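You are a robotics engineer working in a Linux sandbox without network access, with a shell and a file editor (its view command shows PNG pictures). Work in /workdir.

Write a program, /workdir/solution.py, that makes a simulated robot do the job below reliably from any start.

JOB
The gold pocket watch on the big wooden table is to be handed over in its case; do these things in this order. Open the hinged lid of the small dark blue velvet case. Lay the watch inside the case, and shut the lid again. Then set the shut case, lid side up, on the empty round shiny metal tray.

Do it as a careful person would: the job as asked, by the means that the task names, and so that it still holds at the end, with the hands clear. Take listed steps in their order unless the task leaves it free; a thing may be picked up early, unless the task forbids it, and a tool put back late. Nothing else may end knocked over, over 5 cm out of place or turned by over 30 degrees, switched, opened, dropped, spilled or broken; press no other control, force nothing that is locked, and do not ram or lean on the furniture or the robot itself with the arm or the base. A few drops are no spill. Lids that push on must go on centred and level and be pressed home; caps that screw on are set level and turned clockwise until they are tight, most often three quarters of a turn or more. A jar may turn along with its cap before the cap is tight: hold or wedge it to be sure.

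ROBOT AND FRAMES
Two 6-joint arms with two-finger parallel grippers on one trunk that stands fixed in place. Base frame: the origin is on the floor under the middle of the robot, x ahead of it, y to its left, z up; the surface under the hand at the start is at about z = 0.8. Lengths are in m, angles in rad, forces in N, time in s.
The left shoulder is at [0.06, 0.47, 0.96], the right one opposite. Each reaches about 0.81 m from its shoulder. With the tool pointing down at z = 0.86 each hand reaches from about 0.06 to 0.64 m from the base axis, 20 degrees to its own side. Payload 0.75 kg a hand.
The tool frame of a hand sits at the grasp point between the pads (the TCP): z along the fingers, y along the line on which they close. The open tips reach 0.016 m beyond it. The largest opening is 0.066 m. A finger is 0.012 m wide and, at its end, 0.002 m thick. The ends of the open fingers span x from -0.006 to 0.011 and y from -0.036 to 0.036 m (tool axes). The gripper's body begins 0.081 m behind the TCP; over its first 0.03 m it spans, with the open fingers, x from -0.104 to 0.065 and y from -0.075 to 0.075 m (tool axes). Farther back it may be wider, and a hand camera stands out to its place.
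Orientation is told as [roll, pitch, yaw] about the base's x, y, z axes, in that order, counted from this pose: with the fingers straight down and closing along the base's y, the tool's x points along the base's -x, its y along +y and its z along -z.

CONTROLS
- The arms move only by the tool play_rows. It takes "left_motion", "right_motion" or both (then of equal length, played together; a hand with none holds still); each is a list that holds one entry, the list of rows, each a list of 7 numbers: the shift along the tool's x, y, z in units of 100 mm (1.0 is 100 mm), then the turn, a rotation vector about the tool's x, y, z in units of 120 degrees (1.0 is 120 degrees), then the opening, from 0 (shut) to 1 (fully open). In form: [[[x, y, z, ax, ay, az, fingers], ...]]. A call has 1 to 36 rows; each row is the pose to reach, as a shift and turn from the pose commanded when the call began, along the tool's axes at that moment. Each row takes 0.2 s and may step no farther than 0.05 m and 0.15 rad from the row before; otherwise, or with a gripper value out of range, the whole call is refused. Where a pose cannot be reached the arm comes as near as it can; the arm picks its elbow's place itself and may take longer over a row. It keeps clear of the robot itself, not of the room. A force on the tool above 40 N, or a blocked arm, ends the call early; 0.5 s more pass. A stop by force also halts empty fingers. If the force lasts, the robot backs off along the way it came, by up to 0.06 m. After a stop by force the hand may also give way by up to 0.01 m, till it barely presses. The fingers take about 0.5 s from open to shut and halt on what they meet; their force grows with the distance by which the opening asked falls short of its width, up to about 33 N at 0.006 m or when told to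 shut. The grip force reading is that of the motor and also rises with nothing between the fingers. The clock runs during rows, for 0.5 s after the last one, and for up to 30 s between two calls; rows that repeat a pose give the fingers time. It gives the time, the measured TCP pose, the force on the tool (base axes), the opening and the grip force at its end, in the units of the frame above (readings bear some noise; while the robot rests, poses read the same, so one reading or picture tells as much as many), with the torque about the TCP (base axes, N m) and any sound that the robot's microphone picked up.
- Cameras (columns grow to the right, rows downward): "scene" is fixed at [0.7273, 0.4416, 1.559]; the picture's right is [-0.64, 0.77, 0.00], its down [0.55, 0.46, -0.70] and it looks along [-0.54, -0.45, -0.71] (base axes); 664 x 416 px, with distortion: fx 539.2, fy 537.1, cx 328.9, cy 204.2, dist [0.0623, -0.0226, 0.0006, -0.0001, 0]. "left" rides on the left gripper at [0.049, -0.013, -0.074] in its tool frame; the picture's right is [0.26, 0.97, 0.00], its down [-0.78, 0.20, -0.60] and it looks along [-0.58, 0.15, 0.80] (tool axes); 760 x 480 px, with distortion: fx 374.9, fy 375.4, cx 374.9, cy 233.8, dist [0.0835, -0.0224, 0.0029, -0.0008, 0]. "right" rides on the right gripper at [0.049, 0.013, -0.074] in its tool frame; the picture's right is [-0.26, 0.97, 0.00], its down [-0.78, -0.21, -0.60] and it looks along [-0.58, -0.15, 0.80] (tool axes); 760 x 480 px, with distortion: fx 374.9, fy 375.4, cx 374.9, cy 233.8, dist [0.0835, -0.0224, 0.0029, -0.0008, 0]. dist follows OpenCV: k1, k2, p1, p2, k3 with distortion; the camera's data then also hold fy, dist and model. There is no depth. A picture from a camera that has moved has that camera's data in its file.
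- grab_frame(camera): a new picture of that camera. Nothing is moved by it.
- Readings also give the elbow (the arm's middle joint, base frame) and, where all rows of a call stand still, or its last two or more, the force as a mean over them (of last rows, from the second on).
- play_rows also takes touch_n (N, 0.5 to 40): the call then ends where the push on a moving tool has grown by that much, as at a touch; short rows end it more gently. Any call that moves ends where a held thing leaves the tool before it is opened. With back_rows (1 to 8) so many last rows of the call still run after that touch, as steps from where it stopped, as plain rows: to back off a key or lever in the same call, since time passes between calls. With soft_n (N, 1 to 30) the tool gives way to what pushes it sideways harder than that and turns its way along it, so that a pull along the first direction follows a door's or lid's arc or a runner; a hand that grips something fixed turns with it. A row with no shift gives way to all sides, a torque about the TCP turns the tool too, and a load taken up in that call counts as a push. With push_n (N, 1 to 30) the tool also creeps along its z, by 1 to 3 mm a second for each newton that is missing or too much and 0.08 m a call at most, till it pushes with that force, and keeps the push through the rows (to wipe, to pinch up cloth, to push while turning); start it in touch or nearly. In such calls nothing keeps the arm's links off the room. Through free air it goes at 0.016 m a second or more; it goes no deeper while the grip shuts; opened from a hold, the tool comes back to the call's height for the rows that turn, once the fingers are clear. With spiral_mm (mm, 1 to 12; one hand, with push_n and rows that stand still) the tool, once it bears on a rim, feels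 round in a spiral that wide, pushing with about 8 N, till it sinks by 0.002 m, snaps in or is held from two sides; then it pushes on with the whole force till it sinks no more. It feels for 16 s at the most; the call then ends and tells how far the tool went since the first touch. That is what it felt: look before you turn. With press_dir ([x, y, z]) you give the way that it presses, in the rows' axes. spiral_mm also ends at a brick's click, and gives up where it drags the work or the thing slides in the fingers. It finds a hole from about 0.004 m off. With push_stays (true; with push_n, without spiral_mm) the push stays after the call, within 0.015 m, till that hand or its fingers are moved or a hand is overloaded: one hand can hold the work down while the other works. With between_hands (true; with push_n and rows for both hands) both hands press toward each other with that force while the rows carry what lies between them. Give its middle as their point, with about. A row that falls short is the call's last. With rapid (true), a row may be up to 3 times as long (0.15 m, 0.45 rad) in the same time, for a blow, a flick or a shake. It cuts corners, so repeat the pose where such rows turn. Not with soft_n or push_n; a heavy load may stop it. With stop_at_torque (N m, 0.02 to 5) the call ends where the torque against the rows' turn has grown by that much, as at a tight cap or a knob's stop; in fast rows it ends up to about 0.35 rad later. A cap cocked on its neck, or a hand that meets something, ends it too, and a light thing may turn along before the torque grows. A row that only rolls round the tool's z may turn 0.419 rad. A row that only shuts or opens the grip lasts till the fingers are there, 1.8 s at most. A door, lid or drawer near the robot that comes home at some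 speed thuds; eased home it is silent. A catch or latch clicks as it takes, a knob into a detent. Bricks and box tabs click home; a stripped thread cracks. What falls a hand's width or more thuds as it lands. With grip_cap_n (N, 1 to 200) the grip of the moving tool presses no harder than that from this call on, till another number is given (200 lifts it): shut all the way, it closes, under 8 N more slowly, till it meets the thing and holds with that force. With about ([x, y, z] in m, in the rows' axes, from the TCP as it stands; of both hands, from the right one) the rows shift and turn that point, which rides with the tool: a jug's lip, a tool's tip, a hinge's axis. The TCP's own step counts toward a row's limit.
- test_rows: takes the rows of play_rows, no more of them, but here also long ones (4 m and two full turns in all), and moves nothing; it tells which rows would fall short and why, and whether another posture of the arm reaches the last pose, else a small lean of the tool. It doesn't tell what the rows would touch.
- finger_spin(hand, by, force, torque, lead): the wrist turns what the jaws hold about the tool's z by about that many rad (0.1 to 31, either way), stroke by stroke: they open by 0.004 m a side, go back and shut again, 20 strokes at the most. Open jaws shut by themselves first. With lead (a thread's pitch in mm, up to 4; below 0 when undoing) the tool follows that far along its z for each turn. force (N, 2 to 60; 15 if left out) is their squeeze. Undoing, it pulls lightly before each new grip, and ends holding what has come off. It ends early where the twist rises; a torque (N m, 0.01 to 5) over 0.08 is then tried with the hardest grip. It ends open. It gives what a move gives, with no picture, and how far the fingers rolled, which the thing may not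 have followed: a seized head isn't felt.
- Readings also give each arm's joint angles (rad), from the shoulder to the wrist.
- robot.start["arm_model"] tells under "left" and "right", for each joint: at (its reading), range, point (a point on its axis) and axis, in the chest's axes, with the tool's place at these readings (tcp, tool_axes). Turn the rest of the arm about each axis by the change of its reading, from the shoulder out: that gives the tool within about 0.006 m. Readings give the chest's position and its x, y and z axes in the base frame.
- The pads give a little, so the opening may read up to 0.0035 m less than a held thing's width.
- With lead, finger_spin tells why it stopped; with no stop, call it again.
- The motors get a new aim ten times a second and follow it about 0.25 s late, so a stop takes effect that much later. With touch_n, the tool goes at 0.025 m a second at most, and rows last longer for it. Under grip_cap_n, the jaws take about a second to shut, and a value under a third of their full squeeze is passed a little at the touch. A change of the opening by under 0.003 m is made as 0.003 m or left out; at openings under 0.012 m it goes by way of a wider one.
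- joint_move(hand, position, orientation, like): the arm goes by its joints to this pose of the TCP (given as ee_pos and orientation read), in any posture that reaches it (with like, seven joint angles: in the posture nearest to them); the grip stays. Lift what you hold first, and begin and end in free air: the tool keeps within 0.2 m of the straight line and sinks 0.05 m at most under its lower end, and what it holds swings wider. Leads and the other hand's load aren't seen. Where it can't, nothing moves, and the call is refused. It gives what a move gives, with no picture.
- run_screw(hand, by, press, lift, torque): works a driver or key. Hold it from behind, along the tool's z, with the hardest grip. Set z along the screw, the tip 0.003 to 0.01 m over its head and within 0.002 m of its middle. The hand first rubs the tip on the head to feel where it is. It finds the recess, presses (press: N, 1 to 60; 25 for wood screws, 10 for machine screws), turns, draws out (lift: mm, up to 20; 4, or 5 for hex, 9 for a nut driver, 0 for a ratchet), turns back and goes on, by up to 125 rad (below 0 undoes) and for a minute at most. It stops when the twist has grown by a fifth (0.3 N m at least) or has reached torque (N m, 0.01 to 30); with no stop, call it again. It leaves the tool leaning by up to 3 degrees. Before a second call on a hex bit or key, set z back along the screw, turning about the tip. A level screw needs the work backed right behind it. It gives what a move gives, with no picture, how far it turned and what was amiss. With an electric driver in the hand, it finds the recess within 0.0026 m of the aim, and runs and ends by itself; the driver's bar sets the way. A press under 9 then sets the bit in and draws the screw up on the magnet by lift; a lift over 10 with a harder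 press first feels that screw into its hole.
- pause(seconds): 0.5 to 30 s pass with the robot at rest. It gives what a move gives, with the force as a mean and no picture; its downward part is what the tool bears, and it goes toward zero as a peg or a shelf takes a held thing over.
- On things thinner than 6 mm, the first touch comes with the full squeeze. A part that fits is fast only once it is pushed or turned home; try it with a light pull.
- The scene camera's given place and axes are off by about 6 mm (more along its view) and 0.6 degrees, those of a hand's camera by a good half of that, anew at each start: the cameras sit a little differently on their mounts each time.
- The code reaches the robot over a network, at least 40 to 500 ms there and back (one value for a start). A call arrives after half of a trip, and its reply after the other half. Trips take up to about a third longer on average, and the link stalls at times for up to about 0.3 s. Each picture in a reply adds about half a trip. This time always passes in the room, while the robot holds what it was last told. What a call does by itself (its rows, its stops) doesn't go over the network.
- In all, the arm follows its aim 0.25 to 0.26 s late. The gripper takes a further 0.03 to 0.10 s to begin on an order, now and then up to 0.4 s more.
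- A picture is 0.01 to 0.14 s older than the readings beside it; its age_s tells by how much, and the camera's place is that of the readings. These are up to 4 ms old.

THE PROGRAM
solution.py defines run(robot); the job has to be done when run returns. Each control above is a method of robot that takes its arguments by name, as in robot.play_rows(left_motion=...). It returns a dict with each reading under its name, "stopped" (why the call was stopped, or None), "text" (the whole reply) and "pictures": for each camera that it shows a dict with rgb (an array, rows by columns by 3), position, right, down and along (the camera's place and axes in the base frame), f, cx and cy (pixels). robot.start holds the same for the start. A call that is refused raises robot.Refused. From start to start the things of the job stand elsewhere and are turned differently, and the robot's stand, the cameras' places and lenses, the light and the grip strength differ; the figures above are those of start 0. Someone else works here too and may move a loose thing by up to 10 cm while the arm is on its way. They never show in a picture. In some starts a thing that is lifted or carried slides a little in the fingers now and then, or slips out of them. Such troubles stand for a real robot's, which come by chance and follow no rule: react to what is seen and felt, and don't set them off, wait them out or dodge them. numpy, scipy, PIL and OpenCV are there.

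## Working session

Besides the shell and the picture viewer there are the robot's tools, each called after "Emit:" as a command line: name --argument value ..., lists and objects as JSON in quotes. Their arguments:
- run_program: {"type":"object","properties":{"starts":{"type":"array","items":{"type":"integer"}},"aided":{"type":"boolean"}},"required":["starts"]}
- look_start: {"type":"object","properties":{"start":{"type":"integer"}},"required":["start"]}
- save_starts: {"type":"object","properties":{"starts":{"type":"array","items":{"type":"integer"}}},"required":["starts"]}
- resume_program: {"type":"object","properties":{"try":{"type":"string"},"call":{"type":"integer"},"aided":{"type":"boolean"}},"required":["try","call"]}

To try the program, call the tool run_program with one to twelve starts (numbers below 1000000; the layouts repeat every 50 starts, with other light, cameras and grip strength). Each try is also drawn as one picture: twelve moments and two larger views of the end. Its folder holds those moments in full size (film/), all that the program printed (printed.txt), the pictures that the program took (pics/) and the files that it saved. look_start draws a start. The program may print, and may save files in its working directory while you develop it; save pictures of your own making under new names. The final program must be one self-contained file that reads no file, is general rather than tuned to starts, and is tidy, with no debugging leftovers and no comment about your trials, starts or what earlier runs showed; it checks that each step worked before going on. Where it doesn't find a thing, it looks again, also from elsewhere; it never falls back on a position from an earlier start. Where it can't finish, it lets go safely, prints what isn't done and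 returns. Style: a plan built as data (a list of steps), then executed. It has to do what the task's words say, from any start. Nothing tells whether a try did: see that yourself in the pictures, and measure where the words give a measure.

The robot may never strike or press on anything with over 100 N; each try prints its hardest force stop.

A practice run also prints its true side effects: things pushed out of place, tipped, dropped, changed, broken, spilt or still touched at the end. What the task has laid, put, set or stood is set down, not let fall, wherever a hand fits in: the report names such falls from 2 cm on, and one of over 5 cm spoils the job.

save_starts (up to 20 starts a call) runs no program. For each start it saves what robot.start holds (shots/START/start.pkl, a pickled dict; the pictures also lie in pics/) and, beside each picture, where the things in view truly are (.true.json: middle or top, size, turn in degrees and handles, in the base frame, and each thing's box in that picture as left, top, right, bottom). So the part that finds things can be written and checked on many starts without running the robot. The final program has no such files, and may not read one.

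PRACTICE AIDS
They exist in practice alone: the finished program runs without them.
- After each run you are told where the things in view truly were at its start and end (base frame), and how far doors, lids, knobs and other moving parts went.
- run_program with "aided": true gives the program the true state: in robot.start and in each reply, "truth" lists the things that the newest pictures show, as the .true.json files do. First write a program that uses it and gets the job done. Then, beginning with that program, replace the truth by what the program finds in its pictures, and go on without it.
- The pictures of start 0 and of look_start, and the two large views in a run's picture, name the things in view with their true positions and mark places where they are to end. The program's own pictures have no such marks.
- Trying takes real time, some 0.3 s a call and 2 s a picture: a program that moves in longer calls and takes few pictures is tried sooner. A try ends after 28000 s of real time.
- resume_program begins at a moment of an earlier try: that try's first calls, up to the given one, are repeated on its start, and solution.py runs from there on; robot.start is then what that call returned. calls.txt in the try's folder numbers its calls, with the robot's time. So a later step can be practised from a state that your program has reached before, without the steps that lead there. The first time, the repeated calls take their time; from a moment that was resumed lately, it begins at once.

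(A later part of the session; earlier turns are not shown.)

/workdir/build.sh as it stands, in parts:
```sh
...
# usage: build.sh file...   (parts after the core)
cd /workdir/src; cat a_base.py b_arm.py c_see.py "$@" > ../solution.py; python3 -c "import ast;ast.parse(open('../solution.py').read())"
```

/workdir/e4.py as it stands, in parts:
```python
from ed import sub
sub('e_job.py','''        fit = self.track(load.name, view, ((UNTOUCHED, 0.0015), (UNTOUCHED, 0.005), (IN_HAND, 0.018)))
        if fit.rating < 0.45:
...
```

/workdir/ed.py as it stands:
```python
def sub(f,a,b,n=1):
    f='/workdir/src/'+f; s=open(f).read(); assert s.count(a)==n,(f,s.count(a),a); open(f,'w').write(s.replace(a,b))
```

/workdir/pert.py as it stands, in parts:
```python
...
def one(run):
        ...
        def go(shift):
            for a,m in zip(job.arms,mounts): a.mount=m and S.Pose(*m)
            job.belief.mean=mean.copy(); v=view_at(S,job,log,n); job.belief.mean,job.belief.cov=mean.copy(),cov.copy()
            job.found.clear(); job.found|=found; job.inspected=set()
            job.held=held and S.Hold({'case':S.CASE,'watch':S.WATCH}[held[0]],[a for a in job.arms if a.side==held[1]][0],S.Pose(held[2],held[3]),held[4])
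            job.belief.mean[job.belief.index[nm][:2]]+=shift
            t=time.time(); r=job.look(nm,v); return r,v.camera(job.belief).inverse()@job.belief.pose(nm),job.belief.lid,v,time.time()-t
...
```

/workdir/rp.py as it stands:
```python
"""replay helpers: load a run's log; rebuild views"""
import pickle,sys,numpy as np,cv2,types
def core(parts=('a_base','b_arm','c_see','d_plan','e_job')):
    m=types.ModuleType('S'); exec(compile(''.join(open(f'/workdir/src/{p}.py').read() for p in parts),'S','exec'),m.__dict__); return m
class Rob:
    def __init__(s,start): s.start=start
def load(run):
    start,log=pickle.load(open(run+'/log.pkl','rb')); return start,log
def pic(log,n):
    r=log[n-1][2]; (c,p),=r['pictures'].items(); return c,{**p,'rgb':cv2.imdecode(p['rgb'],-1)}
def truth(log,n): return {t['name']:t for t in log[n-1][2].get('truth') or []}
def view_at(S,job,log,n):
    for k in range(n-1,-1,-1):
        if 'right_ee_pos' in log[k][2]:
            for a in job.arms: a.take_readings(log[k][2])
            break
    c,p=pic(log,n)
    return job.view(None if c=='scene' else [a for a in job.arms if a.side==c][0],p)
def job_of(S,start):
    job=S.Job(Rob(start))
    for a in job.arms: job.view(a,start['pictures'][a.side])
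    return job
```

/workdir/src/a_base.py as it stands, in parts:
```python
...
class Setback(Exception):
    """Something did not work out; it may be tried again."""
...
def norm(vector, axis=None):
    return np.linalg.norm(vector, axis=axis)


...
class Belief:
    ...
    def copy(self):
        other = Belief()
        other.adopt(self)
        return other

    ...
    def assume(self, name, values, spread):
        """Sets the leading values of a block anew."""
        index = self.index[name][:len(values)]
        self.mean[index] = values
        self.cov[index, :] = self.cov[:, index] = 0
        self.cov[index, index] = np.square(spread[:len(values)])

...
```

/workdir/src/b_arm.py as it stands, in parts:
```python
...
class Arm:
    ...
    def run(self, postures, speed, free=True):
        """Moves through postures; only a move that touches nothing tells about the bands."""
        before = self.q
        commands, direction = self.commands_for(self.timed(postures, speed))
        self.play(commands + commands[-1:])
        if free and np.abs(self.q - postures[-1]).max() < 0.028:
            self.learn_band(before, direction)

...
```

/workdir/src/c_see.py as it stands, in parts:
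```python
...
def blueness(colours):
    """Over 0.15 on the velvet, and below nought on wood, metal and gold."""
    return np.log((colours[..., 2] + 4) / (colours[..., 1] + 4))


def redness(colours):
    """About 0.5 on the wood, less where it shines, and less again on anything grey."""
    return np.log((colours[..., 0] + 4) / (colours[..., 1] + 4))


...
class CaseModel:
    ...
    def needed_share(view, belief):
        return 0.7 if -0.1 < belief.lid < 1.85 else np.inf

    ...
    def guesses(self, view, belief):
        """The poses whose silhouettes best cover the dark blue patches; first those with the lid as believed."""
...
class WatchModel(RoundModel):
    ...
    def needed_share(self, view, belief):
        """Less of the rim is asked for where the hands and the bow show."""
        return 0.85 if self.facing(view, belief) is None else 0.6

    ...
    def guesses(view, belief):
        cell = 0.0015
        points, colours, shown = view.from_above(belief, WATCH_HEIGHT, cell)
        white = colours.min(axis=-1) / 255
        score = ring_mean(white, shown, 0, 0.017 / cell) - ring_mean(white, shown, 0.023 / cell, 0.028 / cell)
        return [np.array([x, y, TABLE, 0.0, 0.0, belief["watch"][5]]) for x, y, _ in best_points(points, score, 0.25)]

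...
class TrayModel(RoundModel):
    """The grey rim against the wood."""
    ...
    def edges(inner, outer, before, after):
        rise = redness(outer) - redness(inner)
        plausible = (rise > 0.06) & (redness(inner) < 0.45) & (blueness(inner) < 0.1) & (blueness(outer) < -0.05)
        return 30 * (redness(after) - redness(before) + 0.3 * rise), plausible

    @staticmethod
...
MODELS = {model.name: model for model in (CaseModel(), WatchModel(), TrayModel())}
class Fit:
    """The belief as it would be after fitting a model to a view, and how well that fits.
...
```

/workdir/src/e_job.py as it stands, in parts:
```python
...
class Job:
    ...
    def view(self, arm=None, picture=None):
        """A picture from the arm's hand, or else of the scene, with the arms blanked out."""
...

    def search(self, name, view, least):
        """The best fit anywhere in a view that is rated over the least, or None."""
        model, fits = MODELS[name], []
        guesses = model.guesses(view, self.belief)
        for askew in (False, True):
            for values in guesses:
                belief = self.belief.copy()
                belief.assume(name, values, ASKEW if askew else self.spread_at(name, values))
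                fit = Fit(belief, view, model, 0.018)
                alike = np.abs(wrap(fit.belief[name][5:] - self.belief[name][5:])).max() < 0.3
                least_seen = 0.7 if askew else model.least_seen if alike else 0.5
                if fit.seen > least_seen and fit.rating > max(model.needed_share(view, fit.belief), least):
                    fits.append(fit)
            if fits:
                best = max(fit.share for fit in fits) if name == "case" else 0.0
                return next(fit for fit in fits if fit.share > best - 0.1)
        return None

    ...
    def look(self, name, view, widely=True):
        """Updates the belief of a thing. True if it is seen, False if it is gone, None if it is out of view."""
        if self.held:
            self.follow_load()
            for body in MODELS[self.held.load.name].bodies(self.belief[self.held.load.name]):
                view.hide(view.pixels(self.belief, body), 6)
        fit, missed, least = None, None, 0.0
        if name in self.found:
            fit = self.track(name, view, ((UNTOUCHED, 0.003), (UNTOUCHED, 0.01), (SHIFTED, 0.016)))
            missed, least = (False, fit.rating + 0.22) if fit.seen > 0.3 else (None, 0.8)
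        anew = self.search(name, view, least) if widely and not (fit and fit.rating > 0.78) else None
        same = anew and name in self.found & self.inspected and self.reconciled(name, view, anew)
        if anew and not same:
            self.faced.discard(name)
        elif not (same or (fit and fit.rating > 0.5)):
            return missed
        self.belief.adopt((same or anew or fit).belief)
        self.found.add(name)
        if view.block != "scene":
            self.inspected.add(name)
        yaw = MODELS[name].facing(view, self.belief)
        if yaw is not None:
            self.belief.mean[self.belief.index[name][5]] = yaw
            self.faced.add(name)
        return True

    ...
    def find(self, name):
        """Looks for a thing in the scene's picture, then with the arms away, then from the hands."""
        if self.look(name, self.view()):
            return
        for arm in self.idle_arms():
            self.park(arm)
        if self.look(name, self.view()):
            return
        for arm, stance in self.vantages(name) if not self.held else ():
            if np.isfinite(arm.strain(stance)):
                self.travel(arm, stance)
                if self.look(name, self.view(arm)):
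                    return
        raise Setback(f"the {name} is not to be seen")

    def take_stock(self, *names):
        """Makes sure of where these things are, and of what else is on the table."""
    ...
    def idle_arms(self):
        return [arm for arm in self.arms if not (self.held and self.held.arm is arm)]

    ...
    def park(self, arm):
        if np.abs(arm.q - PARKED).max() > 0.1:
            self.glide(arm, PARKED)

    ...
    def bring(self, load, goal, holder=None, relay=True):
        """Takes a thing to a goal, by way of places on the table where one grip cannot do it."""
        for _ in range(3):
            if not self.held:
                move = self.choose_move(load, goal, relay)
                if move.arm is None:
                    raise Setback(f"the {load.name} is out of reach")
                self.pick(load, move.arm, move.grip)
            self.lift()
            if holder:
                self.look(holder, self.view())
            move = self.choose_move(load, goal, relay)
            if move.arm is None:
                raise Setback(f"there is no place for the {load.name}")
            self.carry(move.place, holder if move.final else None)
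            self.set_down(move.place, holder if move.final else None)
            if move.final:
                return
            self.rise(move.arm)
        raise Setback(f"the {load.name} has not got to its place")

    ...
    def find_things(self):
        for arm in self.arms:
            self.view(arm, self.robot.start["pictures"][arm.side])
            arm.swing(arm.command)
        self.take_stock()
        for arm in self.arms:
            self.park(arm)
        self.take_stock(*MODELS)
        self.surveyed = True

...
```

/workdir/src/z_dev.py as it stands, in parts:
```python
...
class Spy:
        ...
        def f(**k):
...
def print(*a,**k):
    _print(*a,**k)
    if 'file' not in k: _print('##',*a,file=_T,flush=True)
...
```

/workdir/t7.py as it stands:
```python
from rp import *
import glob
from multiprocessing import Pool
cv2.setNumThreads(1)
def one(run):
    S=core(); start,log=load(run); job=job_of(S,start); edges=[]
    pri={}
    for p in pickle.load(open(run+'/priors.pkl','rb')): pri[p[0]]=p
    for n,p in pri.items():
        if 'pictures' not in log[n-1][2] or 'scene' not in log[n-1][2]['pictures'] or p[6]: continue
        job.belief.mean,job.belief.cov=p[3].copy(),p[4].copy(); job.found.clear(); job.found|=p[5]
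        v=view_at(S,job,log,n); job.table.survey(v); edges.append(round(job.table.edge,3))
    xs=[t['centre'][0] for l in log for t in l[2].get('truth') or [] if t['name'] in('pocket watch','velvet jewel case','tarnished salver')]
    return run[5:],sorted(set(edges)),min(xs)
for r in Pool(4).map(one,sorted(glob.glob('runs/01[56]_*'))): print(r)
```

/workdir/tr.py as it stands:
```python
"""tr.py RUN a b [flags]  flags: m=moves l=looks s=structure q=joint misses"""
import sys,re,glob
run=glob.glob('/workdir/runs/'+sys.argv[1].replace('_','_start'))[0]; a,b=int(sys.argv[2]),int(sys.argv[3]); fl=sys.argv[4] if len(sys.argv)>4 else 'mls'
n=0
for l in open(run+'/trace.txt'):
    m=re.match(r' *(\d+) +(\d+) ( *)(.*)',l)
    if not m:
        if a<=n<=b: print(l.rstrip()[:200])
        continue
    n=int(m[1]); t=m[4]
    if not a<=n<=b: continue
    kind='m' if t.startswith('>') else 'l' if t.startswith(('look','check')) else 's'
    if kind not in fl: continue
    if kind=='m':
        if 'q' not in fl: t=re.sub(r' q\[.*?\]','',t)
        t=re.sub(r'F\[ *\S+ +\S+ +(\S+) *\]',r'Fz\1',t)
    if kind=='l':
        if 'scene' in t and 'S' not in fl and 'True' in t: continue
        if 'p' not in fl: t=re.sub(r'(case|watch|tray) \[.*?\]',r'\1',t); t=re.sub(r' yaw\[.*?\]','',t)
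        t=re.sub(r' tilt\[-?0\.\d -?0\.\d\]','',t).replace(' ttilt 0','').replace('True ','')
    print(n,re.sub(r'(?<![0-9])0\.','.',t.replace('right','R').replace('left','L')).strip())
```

View /workdir/v/a.png

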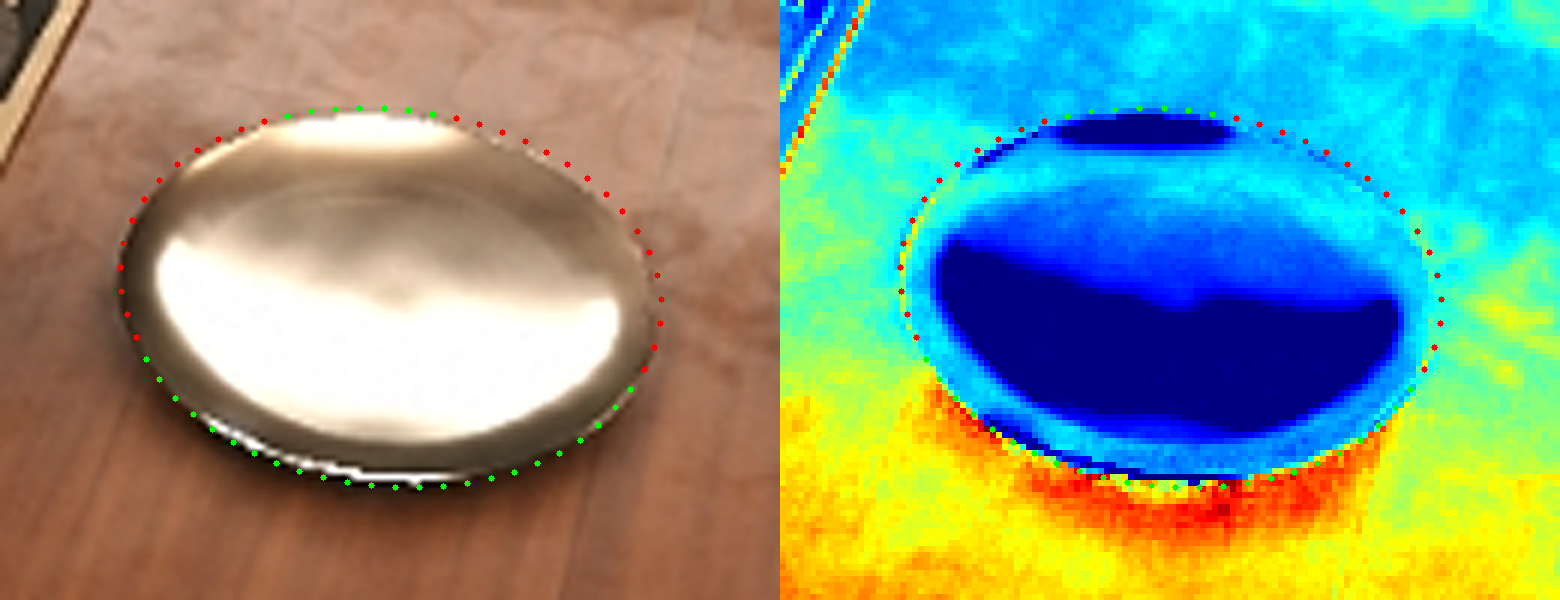

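```bash
cd /workdir && cat > t9.py <<'E'
import pickle,numpy as np,cv2,json,sys,rp,glob
from multiprocessing import Pool
cv2.setNumThreads(1)
S=rp.core(); redness,blueness=S.redness,S.blueness
old=S.TrayModel.edges
def B(pale,step,k):
    def edges(inner,outer,before,after):
        rise=redness(outer)-redness(inner)
        shade=np.log((outer[...,2]+4)/(inner[...,2]+4))
        in_glare=(redness(outer)<pale)&(rise>-0.06)&(shade>step)
        pl=((rise>0.06)|in_glare)&(redness(inner)<0.45)&(blueness(inner)<0.1)&(blueness(outer)<-0.05)
        return 30*(redness(after)-redness(before)+0.3*rise+k*in_glare*np.log((after[...,2]+4)/(before[...,2]+4))),pl
    return edges
V={'old':old,'B.33/.15/.5':B(.33,.15,.5),'B.33/.2/1':B(.33,.2,1),'B.4/.15/.5':B(.4,.15,.5),'B.33/.1/.5':B(.33,.1,.5)}
def one(run):
    if run[0]=='s':
        start=pickle.load(open(run+'/start.pkl','rb')); T={t['name']:t for t in json.load(open(run+'/pics/000_scene.true.json'))['things']}
    else:
        start=rp.load(run)[0]; T={t['name']:t for t in start.get('truth') or []}
    j=S.Job(rp.Rob(start)); v=j.view(None,start['pictures']['scene']); M=S.MODELS['tray']; out={}
    G=M.guesses(v,j.belief); t=T.get('tarnished salver')
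    # also the other round things as rivals
    R=[np.r_[x['centre'][:2],.8,0,0,0] for x in T.values() if x['name'] in('side plate','nut dish')]
    for k,e in V.items():
        S.TrayModel.edges=staticmethod(e); res=[]
        for i,g in enumerate(G+R):
            b=j.belief.copy(); b.assume('tray',g,S.FLAT); f=S.Fit(b,v,M,0.018)
            true=(np.linalg.norm(f.belief['tray'][:2]-t['centre'][:2])<.04) if t else i==0
            res.append((true,i<len(G),f.rating if f.seen>.4 else np.nan,f.belief['tray'][:2]))
        out[k]=res
    return run,out
R=Pool(2).map(one,sorted(glob.glob('shots/*'))+sorted(glob.glob('runs/01[67]_*')))
for k in V:
    tr=sorted((round(float(r[2]),2),run.split('/')[1][-4:]) for run,o in R for r in o[k] if r[0] and r[1] and r[2]==r[2])
    fa=sorted(((round(float(r[2]),2),run.split('/')[1][-4:]) for run,o in R for r in o[k] if not r[0] and r[1] and r[2]==r[2]),reverse=True)
    ri=[r[2] for run,o in R for r in o[k] if not r[1] and r[2]==r[2]]
    d=[1000*np.linalg.norm(a[3]-b[3]) for run,o in R for a,b in zip(o[k],o['old']) if a[0]]
    print(k,len(tr),tr[:7],'\n   false',fa[:5],'rivals',np.round(np.percentile(ri,[50,90,100]),2),'shift',np.round(np.percentile(d,[50,95,100]),1))
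E
time python3 t9.py
```

```text
old 104 [(0.52, '2765'), (0.68, '35'), (0.69, 't366'), (0.72, '31'), (0.72, '3989'), (0.77, '29'), (0.79, '3785')] 
   false [(0.25, '2765'), (0.2, '31'), (0.17, '2765')] rivals [0.32 0.61 0.75] shift [0. 0. 0.]
B.33/.15/.5 104 [(0.69, 't366'), (0.72, '31'), (0.72, '35'), (0.75, '2765'), (0.79, '3785'), (0.8, '2306'), (0.84, '2051')] 
   false [(0.25, '2765'), (0.2, '31'), (0.15, '2765')] rivals [0.31 0.59 0.75] shift [0.  0.3 1. ]
B.33/.2/1 104 [(0.66, '31'), (0.67, 't366'), (0.71, '35'), (0.71, '3989'), (0.73, '2765'), (0.79, '2306'), (0.79, '3785')] 
   false [(0.25, '2765'), (0.2, '31'), (0.15, '2765')] rivals [0.31 0.58 0.75] shift [0.  0.6 1.2]
B.4/.15/.5 104 [(0.69, 't366'), (0.7, '31'), (0.72, '35'), (0.75, '2765'), (0.79, '3785'), (0.8, '2306'), (0.84, '2051')] 
   false [(0.25, '2765'), (0.2, '31'), (0.15, '2765')] rivals [0.31 0.59 0.75] shift [0.  0.6 1. ]
B.33/.1/.5 104 [(0.7, 't366'), (0.72, '31'), (0.73, '35'), (0.75, '2765'), (0.79, '3785'), (0.8, '2306'), (0.84, '2051')] 
   false [(0.25, '2765'), (0.2, '31'), (0.15, '2765')] rivals [0.31 0.59 0.75] shift [0.  0.4 0.9]
real	0m5.921s
user	0m10.068s
sys	0m1.125s
```

```bash
cd /workdir && python3 - <<'E'
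from ed import sub
sub('c_see.py','''        rise = redness(outer) - redness(inner)
        plausible = (rise > 0.06) & (redness(inner) < 0.45) & (blueness(inner) < 0.1) & (blueness(outer) < -0.05)
        return 30 * (redness(after) - redness(before) + 0.3 * rise), plausible
''','''        """The wood is redder than the rim; where it is pale with glare, it is brighter."""
        rise = redness(outer) - redness(inner)
        in_glare = (redness(outer) < 0.33) & (rise > -0.06) & (outer[..., 2] + 4 > 1.16 * (inner[..., 2] + 4))
        grey_on_wood = (redness(inner) < 0.45) & (blueness(inner) < 0.1) & (blueness(outer) < -0.05)
        brightening = in_glare * np.log((after[..., 2] + 4) / (before[..., 2] + 4))
        slope = 30 * (redness(after) - redness(before) + 0.3 * rise + 0.5 * brightening)
        return slope, grey_on_wood & ((rise > 0.06) | in_glare)
''')
sub('e_job.py','''    def search(self, name, view, least):
        """The best fit anywhere in a view that is rated over the least, or None."""
        model, fits = MODELS[name], []
        guesses = model.guesses(view, self.belief)
''','''    def search(self, name, view, least, within):
        """The best fit that is rated over the least, within that distance of the believed place; or None."""
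        model, fits = MODELS[name], []
        guesses = [values for values in model.guesses(view, self.belief)
                   if norm(values[:2] - self.belief[name][:2]) < within]
''')
sub('e_job.py','''                if fit.seen > least_seen and fit.rating > max(model.needed_share(view, fit.belief), least):
                    fits.append(fit)
            if fits:
                best = max(fit.share for fit in fits) if name == "case" else 0.0
                return next(fit for fit in fits if fit.share > best - 0.1)
''','''                margin = fit.rating - model.needed_share(view, fit.belief)
                if fit.seen > least_seen and fit.rating > least and margin > 0:
                    fits.append((margin, fit))
            if fits:
                best = max(margin for margin, _ in fits)
                return next(fit for margin, fit in fits if margin > best - 0.1)
''')
sub('e_job.py','''        fit, missed, least = None, None, 0.0
''','''        fit, missed, least, within = None, None, 0.0, np.inf
''')
sub('e_job.py','''            missed, least = (False, fit.rating + 0.22) if fit.seen > 0.3 else (None, 0.8)
        anew = self.search(name, view, least) if''','''            missed, least, within = (False, fit.rating + 0.22, np.inf) if fit.seen > 0.3 else (None, 0.8, 0.13)
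        anew = self.search(name, view, least, within) if''')
sub('e_job.py','''        """Looks for a thing in the scene's picture, then with the arms away, then from the hands."""
        if self.look(name, self.view()):
            return
        for arm''','''        """Looks for a thing in the scene's picture with the arms away, then from the hands."""
        for arm''')
sub('e_job.py','''        for arm in self.idle_arms():
            self.rise(arm)
        view = self.view()
        seen =''','''        for arm in self.idle_arms():
            if self.found.issuperset(names):
                self.rise(arm)
            else:
                self.park(arm)
        view = self.view()
        seen =''')
sub('e_job.py','''        self.take_stock()
        for arm in self.arms:
            self.park(arm)
        self.take_stock(*MODELS)
''','''        self.take_stock()
        # While an arm hides a thing, something else may pass for it.
        self.found.clear()
        self.take_stock(*MODELS)
''')
sub('e_job.py','''                if move.arm is None:
                    raise Setback(f"the {load.name} is out of reach")
''','''                if move.arm is None:
                    self.found.discard(load.name)
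                    raise Setback(f"the {load.name} is out of reach")
''')
E
./build.sh d_plan.py e_job.py z_dev.py; awk 'length>120' src/[a-e]_*.py; python3 t5.py 0; sed -i 's/Pool(4)/Pool(2)/' t7.py
for t in tray watch; do timeout 250 python3 pert.py '017_start1[0-2]*' $t 3 2 | cut -c1-700; done
```

```text
80 [(16, ['mount right 0.60']), (31, ['mount right 0.60']), (33, ['case BAD e22 y-1 [-3.88653566e-06]']), (2051, ['case BAD e35 y1 [1.82395888e-05]', 'watch BAD e33 y-3 []', 'tray BAD e25 y-120 []']), (2153, ['watch None hid0.4']), (2816, ['mount right 0.69']), (2918, ['mount right 0.60']), (3581, ['mount right 0.66']), (3683, ['watch BAD e327 y34 []']), (3887, ['watch None hid1.0']), (3989, ['mount right 0.60'])]
('hand', 'ok') 15
('scene', 'ok') 6
time 0.17687350227719262 0.2267436981201172
[]
[]multiprocessing.pool.RemoteTraceback: 
"""
Traceback (most recent call last):
  File "/workdir/pert.py", line 20, in one
    r0,P0,l0,v,_=go(0.0)
                 ~~^^^^^
  File "/workdir/pert.py", line 15, in go
    job.belief.mean=mean.copy(); v=view_at(S,job,log,n); job.belief.mean,job.belief.cov=mean.copy(),cov.copy()
                                   ~~~~~~~^^^^^^^^^^^^^
  File "/workdir/rp.py", line 18, in view_at
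    return job.view(None if c=='scene' else [a for a in job.arms if a.side==c][0],p)
           ~~~~~~~~^^^^^^^^^^^^^^^^^^^^^^^^^^^^^^^^^^^^^^^^^^^^^^^^^^^^^^^^^^^^^^^^^
  File "S", line 1373, in view
  File "S", line 603, in __init__
AttributeError: 'NoneType' object has no attribute 'local'
"""

The above exception was the direct cause of the following exception:

Traceback (most recent call last):
  File "/workdir/pert.py", line 31, in <module>
    R=sum(Pool(int(sys.argv[4]) if len(sys.argv)>4 else 2).map(one,sorted(glob.glob('runs/'+sys.argv[1]))),[])
          ~~~~~~~~~~~~~~~~~~~~~~~~~~~~~~~~~~~~~~~~~~~~~~~~~~~~^^^^^^^^^^^^^^^^^^^^^^^^^^^^^^^^^^^^^^^^^^^^
AttributeError: 'NoneType' object has no attribute 'local'
```

```bash
cd /workdir && sed -i 's/a.mount=m and S.Pose(\*m)/a.mount=S.Pose(*m) if m else a.given_mount; a.mount_share=1/' pert.py && timeout 280 python3 pert.py '017_start1[0-2]*' watch 3 2 | cut -c1-700; timeout 280 python3 pert.py '017_start1[0-2]*' case 9 2 | cut -c1-700
```

```text
('hand', 'ok') 15
('scene', 'ok') 6
time 0.17214233534676687 0.21535491943359375
[]
[]
('hand', 'ok') 24
('hand pinch', 'ok') 2
('hand+held', 'False') 5
('hand+held', 'None') 7
('hand+held', 'ok') 38
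('scene', 'ok') 2
('scene+held', 'ok') 6
time 0.6283412206740606 1.1929006576538086
[]
[('017_start1002:77', 'hand+held', 'False'), ('017_start1002:81', 'hand+held', 'None'), ('017_start1002:85', 'hand+held', 'None'), ('017_start1005:85', 'hand+held', 'False'), ('017_start1005:89', 'hand+held', 'None'), ('017_start1058:61', 'hand+held', 'False'), ('017_start1109:69', 'hand+held', 'None'), ('017_start1109:71', 'hand+held', 'False'), ('017_start1109:75', 'hand+held', 'None'), ('017_start1109:79', 'hand+held', 'None'), ('017_start1160:95', 'hand+held', 'None'), ('017_start1263:97', 'hand+held', 'False')]
```

Emit:
run_program --starts '[1314,3683,2765,2051,3887,2918]' --aided false

```text
start 1314: the program ran to its end; ended at 241 s after 171 calls; force stops 0; side effects: none; picture: runs/020_start1314/film.png
truly, at the start (base frame, m): jewel case lid middle [0.349, -0.233, 0.829], turned to -0.0 degrees (shut 0.0, open 100.0); pocket watch middle [0.334, -0.08, 0.806], turned -5.0 degrees; jewel case inside top [0.349, -0.233, 0.806], turned 94.0 degrees; velvet jewel case middle [0.349, -0.233, 0.811], turned 94.0 degrees; tarnished salver middle [0.458, 0.133, 0.808], turned 5.0 degrees; napkin ring middle [0.37, -0.45, 0.813], turned 90.0 degrees; leather coaster middle [0.625, -0.36, 0.803], turned 90.0 degrees; leather coaster middle [0.625, -0.26, 0.803], turned 90.0 degrees; leather coaster middle [0.625, -0.46, 0.803], turned 90.0 degrees; walnut middle [0.644, -0.059, 0.82], turned -45.0 degrees; walnut middle [0.644, -0.101, 0.82], turned 50.0 degrees; juice glass middle [0.65, 0.08, 0.843], turned 90.0 degrees; walnut middle [0.68, -0.122, 0.82], turned 102.0 degrees; walnut middle [0.68, -0.038, 0.82], turned -78.0 degrees; nut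 dish middle [0.68, -0.08, 0.81], turned 90.0 degrees
truly, at the end (base frame, m): jewel case lid middle [0.415, 0.217, 0.833], turned to -0.0 degrees (shut 0.0, open 100.0); jewel case inside top [0.415, 0.217, 0.81], turned 89.0 degrees; velvet jewel case middle [0.415, 0.217, 0.815], turned 89.0 degrees; tarnished salver middle [0.413, 0.218, 0.808], turned 5.0 degrees; napkin ring middle [0.37, -0.45, 0.813], turned 90.0 degrees; leather coaster middle [0.625, -0.46, 0.803], turned 90.0 degrees; leather coaster middle [0.625, -0.36, 0.803], turned 90.0 degrees; lighter trigger middle [0.615, -0.642, 0.823], slid to -0.0 (shut 0.0, open 0.005); candle lighter middle [0.615, -0.67, 0.81], turned -90.0 degrees
truly, parts that move: jewel case lid turns from 0 (shut) to 100 (open) degrees: -0 at the start, -0 to 98.2 on the way, -0 at the end; lighter trigger slides from 0 (shut) to 5 (open) mm: -0 at the start, -0 to -0 on the way, -0 at the end
set the case on the tray: the left arm was stopped: stopped in row 7 (left hand): the held thing left the tool; the commanded pose is now the measured one
Done: the watch is in its shut case on the tray.
calls 171 t 241 real 789 near (1, '')

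start 3683: the program ran to its end; ended at 229 s after 169 calls; force stops 0; side effects: none; picture: runs/020_start3683/film.png
truly, at the start (base frame, m): jewel case lid middle [0.415, -0.179, 0.829], turned to -0.0 degrees (shut 0.0, open 100.0); pocket watch middle [0.313, 0.018, 0.806], turned 43.0 degrees; jewel case inside top [0.415, -0.179, 0.806], turned -16.0 degrees; velvet jewel case middle [0.415, -0.179, 0.811], turned -16.0 degrees; tarnished salver middle [0.393, 0.204, 0.808], turned -100.0 degrees; napkin ring middle [0.32, -0.4, 0.813], turned 90.0 degrees; juice glass middle [0.6, 0.13, 0.843], turned 90.0 degrees; walnut middle [0.594, -0.009, 0.82], turned -45.0 degrees; walnut middle [0.594, -0.051, 0.82], turned 50.0 degrees; walnut middle [0.63, 0.012, 0.82], turned -78.0 degrees; leather coaster middle [0.575, -0.31, 0.803], turned 90.0 degrees; nut dish middle [0.63, -0.03, 0.81], turned 90.0 degrees; leather coaster middle [0.575, -0.21, 0.803], turned 90.0 degrees; walnut middle [0.63, -0.072, 0.82], turned 102.0 degrees; leather coaster middle [0.575, -0.41, 0.803], turned 90.0 degrees; walnut middle [0.666, -0.009, 0.82], turned -130.0 degrees
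truly, at the end (base frame, m): jewel case lid middle [0.395, 0.207, 0.833], turned to -0.0 degrees (shut 0.0, open 100.0); jewel case inside top [0.395, 0.208, 0.81], turned 1.0 degrees; velvet jewel case middle [0.395, 0.208, 0.815], turned 1.0 degrees; tarnished salver middle [0.393, 0.204, 0.808], turned -99.0 degrees; napkin ring middle [0.32, -0.4, 0.813], turned 90.0 degrees; lighter trigger middle [0.565, -0.592, 0.823], slid to -0.0 (shut 0.0, open 0.005); candle lighter middle [0.565, -0.62, 0.81], turned -90.0 degrees; leather coaster middle [0.575, -0.41, 0.803], turned 90.0 degrees; leather coaster middle [0.575, -0.31, 0.803], turned 90.0 degrees
truly, parts that move: jewel case lid turns from 0 (shut) to 100 (open) degrees: -0 at the start, -0 to 100 on the way, -0 at the end; lighter trigger slides from 0 (shut) to 5 (open) mm: -0 at the start, -0 to -0 on the way, -0 at the end
Done: the watch is in its shut case on the tray.
calls 169 t 229 real 743 near (1, '')

start 2765: the program ran to its end; ended at 229 s after 174 calls; force stops 0; side effects: none; picture: runs/020_start2765/film.png
truly, at the start (base frame, m): jewel case lid middle [0.538, -0.142, 0.829], turned to -0.0 degrees (shut 0.0, open 100.0); pocket watch middle [0.416, -0.185, 0.806], turned -116.0 degrees; jewel case inside top [0.538, -0.142, 0.806], turned 83.0 degrees; velvet jewel case middle [0.538, -0.142, 0.811], turned 83.0 degrees; tarnished salver middle [0.432, 0.217, 0.808], turned -49.0 degrees; juice glass middle [0.65, 0.08, 0.843], turned 90.0 degrees; walnut middle [0.644, -0.059, 0.82], turned -45.0 degrees; napkin ring middle [0.37, -0.45, 0.813], turned 90.0 degrees; walnut middle [0.644, -0.101, 0.82], turned 50.0 degrees; walnut middle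 [0.68, -0.038, 0.82], turned -78.0 degrees; orange half middle [0.646, 0.28, 0.826], turned 90.0 degrees; orange half middle [0.68, 0.22, 0.826], turned 90.0 degrees; nut dish middle [0.68, -0.08, 0.81], turned 90.0 degrees; side plate middle [0.68, 0.26, 0.81], turned 90.0 degrees; walnut middle [0.68, -0.122, 0.82], turned 102.0 degrees; walnut middle [0.716, -0.059, 0.82], turned -130.0 degrees
truly, at the end (base frame, m): jewel case lid middle [0.433, 0.218, 0.833], turned to -0.0 degrees (shut 0.0, open 100.0); jewel case inside top [0.433, 0.218, 0.81], turned 89.0 degrees; velvet jewel case middle [0.433, 0.218, 0.815], turned 89.0 degrees; tarnished salver middle [0.432, 0.217, 0.808], turned -49.0 degrees; napkin ring middle [0.37, -0.45, 0.813], turned 90.0 degrees; leather coaster middle [0.625, -0.46, 0.803], turned 90.0 degrees; leather coaster middle [0.625, -0.36, 0.803], turned 90.0 degrees; lighter trigger middle [0.615, -0.642, 0.823], slid to -0.0 (shut 0.0, open 0.005); candle lighter middle [0.615, -0.67, 0.81], turned -90.0 degrees
truly, parts that move: jewel case lid turns from 0 (shut) to 100 (open) degrees: -0 at the start, -0 to 97.5 on the way, -0 at the end; lighter trigger slides from 0 (shut) to 5 (open) mm: -0 at the start, -0 to -0 on the way, -0 at the end
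open the lid: the case is not as it was
Done: the watch is in its shut case on the tray.
calls 174 t 229 real 784 near (1, '')

start 2051: the program ran to its end; ended at 206 s after 130 calls; force stops 0; side effects: none; picture: runs/020_start2051/film.png
truly, at the start (base frame, m): jewel case lid middle [0.433, -0.337, 0.829], turned to -0.0 degrees (shut 0.0, open 100.0); pocket watch middle [0.246, -0.112, 0.806], turned 11.0 degrees; jewel case inside top [0.433, -0.337, 0.806], turned -107.0 degrees; velvet jewel case middle [0.433, -0.337, 0.811], turned -107.0 degrees; tarnished salver middle [0.362, 0.102, 0.808], turned 120.0 degrees; napkin ring middle [0.32, -0.45, 0.813], turned 90.0 degrees; walnut middle [0.594, -0.059, 0.82], turned -45.0 degrees; juice glass middle [0.6, 0.08, 0.843], turned 90.0 degrees; walnut middle [0.594, -0.101, 0.82], turned 50.0 degrees; walnut middle [0.63, -0.038, 0.82], turned -78.0 degrees; leather coaster middle [0.575, -0.46, 0.803], turned 90.0 degrees; nut dish middle [0.63, -0.08, 0.81], turned 90.0 degrees; walnut middle [0.63, -0.122, 0.82], turned 102.0 degrees; leather coaster middle [0.575, -0.36, 0.803], turned 90.0 degrees; walnut middle [0.666, -0.059, 0.82], turned -130.0 degrees; candle lighter middle [0.565, -0.67, 0.81], turned -90.0 degrees
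truly, at the end (base frame, m): jewel case lid middle [0.362, 0.105, 0.833], turned to -0.0 degrees (shut 0.0, open 100.0); jewel case inside top [0.362, 0.105, 0.81], turned -120.0 degrees; velvet jewel case middle [0.362, 0.105, 0.815], turned -120.0 degrees; tarnished salver middle [0.362, 0.102, 0.808], turned 120.0 degrees; napkin ring middle [0.32, -0.45, 0.813], turned 90.0 degrees; leather coaster middle [0.575, -0.46, 0.803], turned 90.0 degrees; leather coaster middle [0.575, -0.36, 0.803], turned 90.0 degrees; lighter trigger middle [0.565, -0.642, 0.823], slid to -0.0 (shut 0.0, open 0.005); candle lighter middle [0.565, -0.67, 0.81], turned -90.0 degrees; orange half middle [0.596, 0.28, 0.826], turned 90.0 degrees; leather coaster middle [0.575, -0.26, 0.803], turned 90.0 degrees
truly, parts that move: jewel case lid turns from 0 (shut) to 100 (open) degrees: -0 at the start, -0 to 98.7 on the way, -0 at the end; lighter trigger slides from 0 (shut) to 5 (open) mm: -0 at the start, -0 to -0 on the way, -0 at the end
Done: the watch is in its shut case on the tray.
calls 130 t 205 real 644 near (1, '')

start 3887: the program ran to its end; ended at 204 s after 142 calls; force stops 0; side effects: none; picture: runs/020_start3887/film.png
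truly, at the start (base frame, m): jewel case lid middle [0.492, -0.141, 0.829], turned to -0.0 degrees (shut 0.0, open 100.0); pocket watch middle [0.403, -0.13, 0.806], turned -134.0 degrees; jewel case inside top [0.492, -0.141, 0.806], turned -100.0 degrees; velvet jewel case middle [0.492, -0.141, 0.811], turned -100.0 degrees; tarnished salver middle [0.349, 0.076, 0.808], turned -2.0 degrees; leather coaster middle [0.575, -0.36, 0.803], turned 90.0 degrees; leather coaster middle [0.575, -0.26, 0.803], turned 90.0 degrees; napkin ring middle [0.32, -0.45, 0.813], turned 90.0 degrees; leather coaster middle [0.575, -0.46, 0.803], turned 90.0 degrees; walnut middle [0.594, -0.101, 0.82], turned 50.0 degrees; walnut middle [0.63, -0.122, 0.82], turned 102.0 degrees; candle lighter middle [0.565, -0.67, 0.81], turned -90.0 degrees; walnut middle [0.594, -0.059, 0.82], turned -45.0 degrees; lighter trigger middle [0.565, -0.642, 0.823], slid to -0.0 (shut 0.0, open 0.005); napkin middle [0.75, -0.4, 0.802], its own corners [[0.831, -0.482, 0.801], [0.832, -0.475, 0.802], [0.826, -0.477, 0.803], [0.824, -0.479, 0.804]], 26% lying open; walnut middle [0.666, -0.101, 0.82], turned 135.0 degrees
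truly, at the end (base frame, m): jewel case lid middle [0.351, 0.078, 0.833], turned to -0.0 degrees (shut 0.0, open 100.0); pocket watch middle [0.352, 0.078, 0.816], turned 150.0 degrees; jewel case inside top [0.351, 0.078, 0.81], turned 29.0 degrees; velvet jewel case middle [0.351, 0.078, 0.815], turned 29.0 degrees; tarnished salver middle [0.349, 0.076, 0.808], turned -2.0 degrees; napkin ring middle [0.32, -0.45, 0.813], turned 90.0 degrees; leather coaster middle [0.575, -0.46, 0.803], turned 90.0 degrees; leather coaster middle [0.575, -0.36, 0.803], turned 90.0 degrees; lighter trigger middle [0.565, -0.642, 0.823], slid to -0.0 (shut 0.0, open 0.005); candle lighter middle [0.565, -0.67, 0.81], turned -90.0 degrees; water jug middle [0.64, 0.62, 0.905], turned -70.0 degrees; orange half middle [0.596, 0.28, 0.826], turned 90.0 degrees; leather coaster middle [0.575, -0.26, 0.803], turned 90.0 degrees
truly, parts that move: jewel case lid turns from 0 (shut) to 100 (open) degrees: -0 at the start, -0 to 95.3 on the way, -0 at the end; lighter trigger slides from 0 (shut) to 5 (open) mm: -0 at the start, -0 to -0 on the way, -0 at the end
open the lid: the case is not as it was
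Done: the watch is in its shut case on the tray.
calls 142 t 204 real 692 near (1, '')

start 2918: the program ran to its end; ended at 250 s after 176 calls; force stops 0; side effects: none; picture: runs/020_start2918/film.png
truly, at the start (base frame, m): jewel case lid middle [0.458, -0.177, 0.829], turned to -0.0 degrees (shut 0.0, open 100.0); pocket watch middle [0.315, -0.16, 0.806], turned 75.0 degrees; jewel case inside top [0.458, -0.177, 0.806], turned 48.0 degrees; velvet jewel case middle [0.458, -0.177, 0.811], turned 48.0 degrees; tarnished salver middle [0.349, 0.209, 0.808], turned 154.0 degrees; napkin ring middle [0.32, -0.45, 0.813], turned 90.0 degrees; juice glass middle [0.6, 0.08, 0.843], turned 90.0 degrees; walnut middle [0.594, -0.059, 0.82], turned -45.0 degrees; walnut middle [0.594, -0.101, 0.82], turned 50.0 degrees; leather coaster middle [0.575, -0.26, 0.803], turned 90.0 degrees; walnut middle [0.63, -0.038, 0.82], turned -78.0 degrees; leather coaster middle [0.575, -0.36, 0.803], turned 90.0 degrees; nut dish middle [0.63, -0.08, 0.81], turned 90.0 degrees; orange half middle [0.63, 0.22, 0.826], turned 90.0 degrees; walnut middle [0.63, -0.122, 0.82], turned 102.0 degrees; walnut middle [0.666, -0.059, 0.82], turned -130.0 degrees
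truly, at the end (base frame, m): jewel case lid middle [0.35, 0.211, 0.833], turned to -0.0 degrees (shut 0.0, open 100.0); jewel case inside top [0.35, 0.211, 0.81], turned 76.0 degrees; velvet jewel case middle [0.35, 0.211, 0.815], turned 76.0 degrees; tarnished salver middle [0.349, 0.209, 0.808], turned 154.0 degrees; napkin ring middle [0.32, -0.45, 0.813], turned 90.0 degrees; leather coaster middle [0.575, -0.46, 0.803], turned 90.0 degrees; leather coaster middle [0.575, -0.36, 0.803], turned 90.0 degrees; lighter trigger middle [0.565, -0.642, 0.823], slid to -0.0 (shut 0.0, open 0.005); candle lighter middle [0.565, -0.67, 0.81], turned -90.0 degrees; water jug middle [0.64, 0.62, 0.905], turned -70.0 degrees; orange half middle [0.596, 0.28, 0.826], turned 90.0 degrees; leather coaster middle [0.575, -0.26, 0.803], turned 90.0 degrees
truly, parts that move: jewel case lid turns from 0 (shut) to 100 (open) degrees: -0 at the start, -0 to 95.5 on the way, -0 at the end; lighter trigger slides from 0 (shut) to 5 (open) mm: -0 at the start, -0 to -0 on the way, -0 at the end
open the lid: the case is not as it was
Done: the watch is in its shut case on the tray.
calls 176 t 250 real 836 near (1, '')
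```

```bash
cd /workdir && for r in 2765 3887 2918 1314; do echo "== $r"; n=$(grep -B1 '^## [a-z]' runs/020_start$r/trace.txt | head -1 | awk '{print $1}'); python3 tr.py 020_$r $((n-4)) $((n+4)) lmSp | grep -v "watch\|tray \[" | cut -c1-190; done; python3 tr.py 020_1314 1 200 lSp | grep "tray \[" | cut -c1-150
```

```text
== 2765
11 look R .98/.88/.7 case [534.2 -129.8 800.0] yaw[-6.2] lid[.0]
12 > R [529.8 -162.6 876.9][-96.5 12.1] miss[-.7 1.1 .9] Fz5.7
13 look R .98/.92/.5 case [533.6 -130.0 800.0] yaw[-6.4] lid[.0]
14 > R [529.8 -155.9 846.3][-96.2 12.1] miss[-.6 1.7 .3] Fz5.6
15 look R .00/.99/.0 .00/.99/.0 .01/.98/.8 1.00/.31/.2 1.00/.31/.2 case [506.5 -192.6 800.0] yaw[-7.4] lid[.0]
## open the lid: the case is not as it was
16 > R [520.6 -162.9 922.3][-96.4 6.1] miss[.1 -.6 2.3] Fz-8.
17 look scene .43/1.00/.9 .43/1.00/1.1 .43/1.00/1.2 1.00/.94/.2 1.00/.94/.1 case [506.8 -205.3 800.0] yaw[-8.1] lid[.0]
18 > R [451.7 -198.1 915.9][172.1 14.5] miss[.4 -.5 -.8] Fz-.2
19 look R 1.00/1.00/.4 case [506.8 -205.2 800.0] yaw[-8.1] lid[.0]
== 3887
29 > R [352.2 -261.5 920.1][-108.9 .1] miss[-.1 -.1 .2] Fz-8.9
30 > R [276.2 -207.1 921.0][160.3 28.1] miss[-.3 1.3 .8] Fz-2.1
31 look R .97/1.00/1.4 case [360.5 -239.4 800.0] yaw[159.9] lid[-.0]
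32 > R [302.8 -217.4 869.8][160.2 28.0] miss[.6 .6 .2] Fz5.3
33 look R .00/.74/.0 .00/.74/.0 .00/.74/.0 .91/.38/.7 .91/.38/.7 case [321.7 -168.7 800.0] yaw[164.0] lid[-.0]
## open the lid: the case is not as it was
34 > R [302.5 -217.3 920.2][160.2 13.9] miss[-.3 .3 .2] Fz-8.1
35 look scene 1.00/1.00/2.4 case [320.0 -167.3 800.1] yaw[163.9] lid[-.0]
36 > R [234.0 -142.0 921.1][163.8 28.3] miss[.4 .1 1.0] Fz-.9
37 look R .95/.92/3.0 case [319.3 -166.3 800.1] yaw[163.7] lid[-.0]
== 2918
9 look R .31/1.00/.9 1.00/1.00/1.4 case [464.4 -181.8 800.0] yaw[-42.2] lid[.0]
10 > R [511.1 -223.8 870.0][-42.1 28.2] miss[.7 -.4 .0] Fz-.6
11 look R 1.00/.75/1.8 case [462.0 -179.0 800.0] yaw[-41.9] lid[.0]
12 > R [496.8 -210.2 841.1][-41.7 27.9] miss[.0 -.1 .4] Fz-3.
13 look R .00/.68/.3 .00/.68/.3 .02/.69/1.1 1.00/.52/.3 1.00/.52/.3 case [433.8 -87.9 800.0] yaw[-46.7] lid[.0]
## open the lid: the case is not as it was
14 > R [499.3 -213.4 920.9][-42.0 13.7] miss[-.5 -.6 1.0] Fz-8.3
15 look scene 1.00/1.00/.5 case [434.3 -88.3 800.0] yaw[-46.7] lid[.0]
16 > R [402.1 -117.0 919.7][-136.7 12.0] miss[-.2 1.2 -.6] Fz.5
17 look R 1.00/.84/1.4 case [434.5 -88.1 800.0] yaw[-46.9] lid[.0]
== 1314
131 > L [391.4 -64.5 836.9][109.6 23.4] miss[-2.3 1.0 -6.1] Fz-11.3
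132 check L  .75/.82/.2 .75/.82/.2 .75/.82/.1 case [397.6 -80.8 829.6] yaw[19.9] lid[-.2] grip[-.3 17.6 7.0][89.6 24.2] w59.8
  !! 134 stopped in row 7 (left hand): the held thing left the tool; the commanded pose is now the measured one []
135 > L [420.0 29.3 839.5][107.2 23.9] miss[-9.8 -31.0 -.9] Fz-2.5
## set the case on the tray: the left arm was stopped: stopped in row 7 (left hand): the held thing left the tool; the commanded pose is now the measured one
137 > L [418.4 34.2 920.5][107.3 11.7] miss[-.1 .6 .5] Fz-5.
138 > L [286.6 472.0 1048.7][-177.0 2.6] miss[-.9 .5 .6] Fz7.1
139 look scene 1.00/1.00/.2 1.00/1.00/.2 .89/1.00/.7 .64/1.00/1.6 .58/1.00/1.0 case [409.9 -44.3 800.0] yaw[13.7] lid[-.2]
3 look scene 1.00/1.00/.2 tray [459.7 131.8 800.0] yaw[.1]
6 look scene 1.00/1.00/.1 tray [458.5 132.1 800.0] yaw[-.0]
7 look scene 1.00/1.00/.1 tray [458.0 132.3 800.0] yaw[-.1]
37 look scene 1.00/1.00/.0 tray [461.5 132.8 800.0] yaw[-.1]
96 look scene 1.00/1.00/.0 tray [461.2 134.2 800.0] yaw[.0]
109 look scene 1.00/1.00/.0 tray [461.1 134.2 800.0] yaw[.0]
133 look scene 1.00/.88/.0 tray [461.8 132.6 800.0] yaw[-.1]
139 look scene .02/1.00/.0 .02/1.00/.0 .03/1.00/.1 1.00/1.00/.1 tray [417.3 217.5 800.0] yaw[.7]
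152 look scene 1.00/.67/.1 tray [416.3 218.0 800.0] yaw[.7]
154 look L None .76/.09/.3 .76/.09/.3 .76/.09/.4 tray [416.3 218.0 800.0] yaw[.7]
155 look scene 1.00/.39/.1 tray [416.2 218.0 800.0] yaw[.7]
157 look L 1.00/.34/.5 tray [416.6 218.8 800.0] yaw[.7]
159 look L .94/.24/.2 tray [416.8 219.0 800.0] yaw[.5]
161 look L .87/.23/.2 .89/.23/.2 .81/.24/.2 tray [416.9 219.1 800.0] yaw[.6]
163 look L .87/.23/.1 .89/.23/.1 .79/.23/.1 tray [416.9 219.1 800.0] yaw[.5]
165 look L .96/.23/.1 tray [416.9 219.3 800.0] yaw[.5]
171 look scene .92/1.00/.1 tray [416.8 219.2 800.0] yaw[.9]
```

Emit:
save_starts --starts '[4000,4001,4002,4003,4004,4005,4006,4007,4008,4009,4010,4011,4012,4013,4014,4015,4016,4017,4018,4019]'

```text
shots/4000: start.pkl, pics/000_scene.true.json, pics/000_right.true.json, pics/000_left.true.json
shots/4001: start.pkl, pics/000_scene.true.json, pics/000_right.true.json, pics/000_left.true.json
shots/4002: start.pkl, pics/000_scene.true.json, pics/000_right.true.json, pics/000_left.true.json
shots/4003: start.pkl, pics/000_scene.true.json, pics/000_right.true.json, pics/000_left.true.json
shots/4004: start.pkl, pics/000_scene.true.json, pics/000_right.true.json, pics/000_left.true.json
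shots/4005: start.pkl, pics/000_scene.true.json, pics/000_right.true.json, pics/000_left.true.json
shots/4006: start.pkl, pics/000_scene.true.json, pics/000_right.true.json, pics/000_left.true.json
shots/4007: start.pkl, pics/000_scene.true.json, pics/000_right.true.json, pics/000_left.true.json
shots/4008: start.pkl, pics/000_scene.true.json, pics/000_right.true.json, pics/000_left.true.json
shots/4009: start.pkl, pics/000_scene.true.json, pics/000_right.true.json, pics/000_left.true.json
shots/4010: start.pkl, pics/000_scene.true.json, pics/000_right.true.json, pics/000_left.true.json
shots/4011: start.pkl, pics/000_scene.true.json, pics/000_right.true.json, pics/000_left.true.json
shots/4012: start.pkl, pics/000_scene.true.json, pics/000_right.true.json, pics/000_left.true.json
shots/4013: start.pkl, pics/000_scene.true.json, pics/000_right.true.json, pics/000_left.true.json
shots/4014: start.pkl, pics/000_scene.true.json, pics/000_right.true.json, pics/000_left.true.json
shots/4015: start.pkl, pics/000_scene.true.json, pics/000_right.true.json, pics/000_left.true.json
shots/4016: start.pkl, pics/000_scene.true.json, pics/000_right.true.json, pics/000_left.true.json
shots/4017: start.pkl, pics/000_scene.true.json, pics/000_right.true.json, pics/000_left.true.json
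shots/4018: start.pkl, pics/000_scene.true.json, pics/000_right.true.json, pics/000_left.true.json
shots/4019: start.pkl, pics/000_scene.true.json, pics/000_right.true.json, pics/000_left.true.json
```

Emit:
save_starts --starts '[4020,4021,4022,4023,4024,4025,4026,4027,4028,4029,4030,4031,4032,4033,4034,4035,4036,4037,4038,4039]'

```text
shots/4020: start.pkl, pics/000_scene.true.json, pics/000_right.true.json, pics/000_left.true.json
shots/4021: start.pkl, pics/000_scene.true.json, pics/000_right.true.json, pics/000_left.true.json
shots/4022: start.pkl, pics/000_scene.true.json, pics/000_right.true.json, pics/000_left.true.json
shots/4023: start.pkl, pics/000_scene.true.json, pics/000_right.true.json, pics/000_left.true.json
shots/4024: start.pkl, pics/000_scene.true.json, pics/000_right.true.json, pics/000_left.true.json
shots/4025: start.pkl, pics/000_scene.true.json, pics/000_right.true.json, pics/000_left.true.json
shots/4026: start.pkl, pics/000_scene.true.json, pics/000_right.true.json, pics/000_left.true.json
shots/4027: start.pkl, pics/000_scene.true.json, pics/000_right.true.json, pics/000_left.true.json
shots/4028: start.pkl, pics/000_scene.true.json, pics/000_right.true.json, pics/000_left.true.json
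shots/4029: start.pkl, pics/000_scene.true.json, pics/000_right.true.json, pics/000_left.true.json
shots/4030: start.pkl, pics/000_scene.true.json, pics/000_right.true.json, pics/000_left.true.json
shots/4031: start.pkl, pics/000_scene.true.json, pics/000_right.true.json, pics/000_left.true.json
shots/4032: start.pkl, pics/000_scene.true.json, pics/000_right.true.json, pics/000_left.true.json
shots/4033: start.pkl, pics/000_scene.true.json, pics/000_right.true.json, pics/000_left.true.json
shots/4034: start.pkl, pics/000_scene.true.json, pics/000_right.true.json, pics/000_left.true.json
shots/4035: start.pkl, pics/000_scene.true.json, pics/000_right.true.json, pics/000_left.true.json
shots/4036: start.pkl, pics/000_scene.true.json, pics/000_right.true.json, pics/000_left.true.json
shots/4037: start.pkl, pics/000_scene.true.json, pics/000_right.true.json, pics/000_left.true.json
shots/4038: start.pkl, pics/000_scene.true.json, pics/000_right.true.json, pics/000_left.true.json
shots/4039: start.pkl, pics/000_scene.true.json, pics/000_right.true.json, pics/000_left.true.json
```

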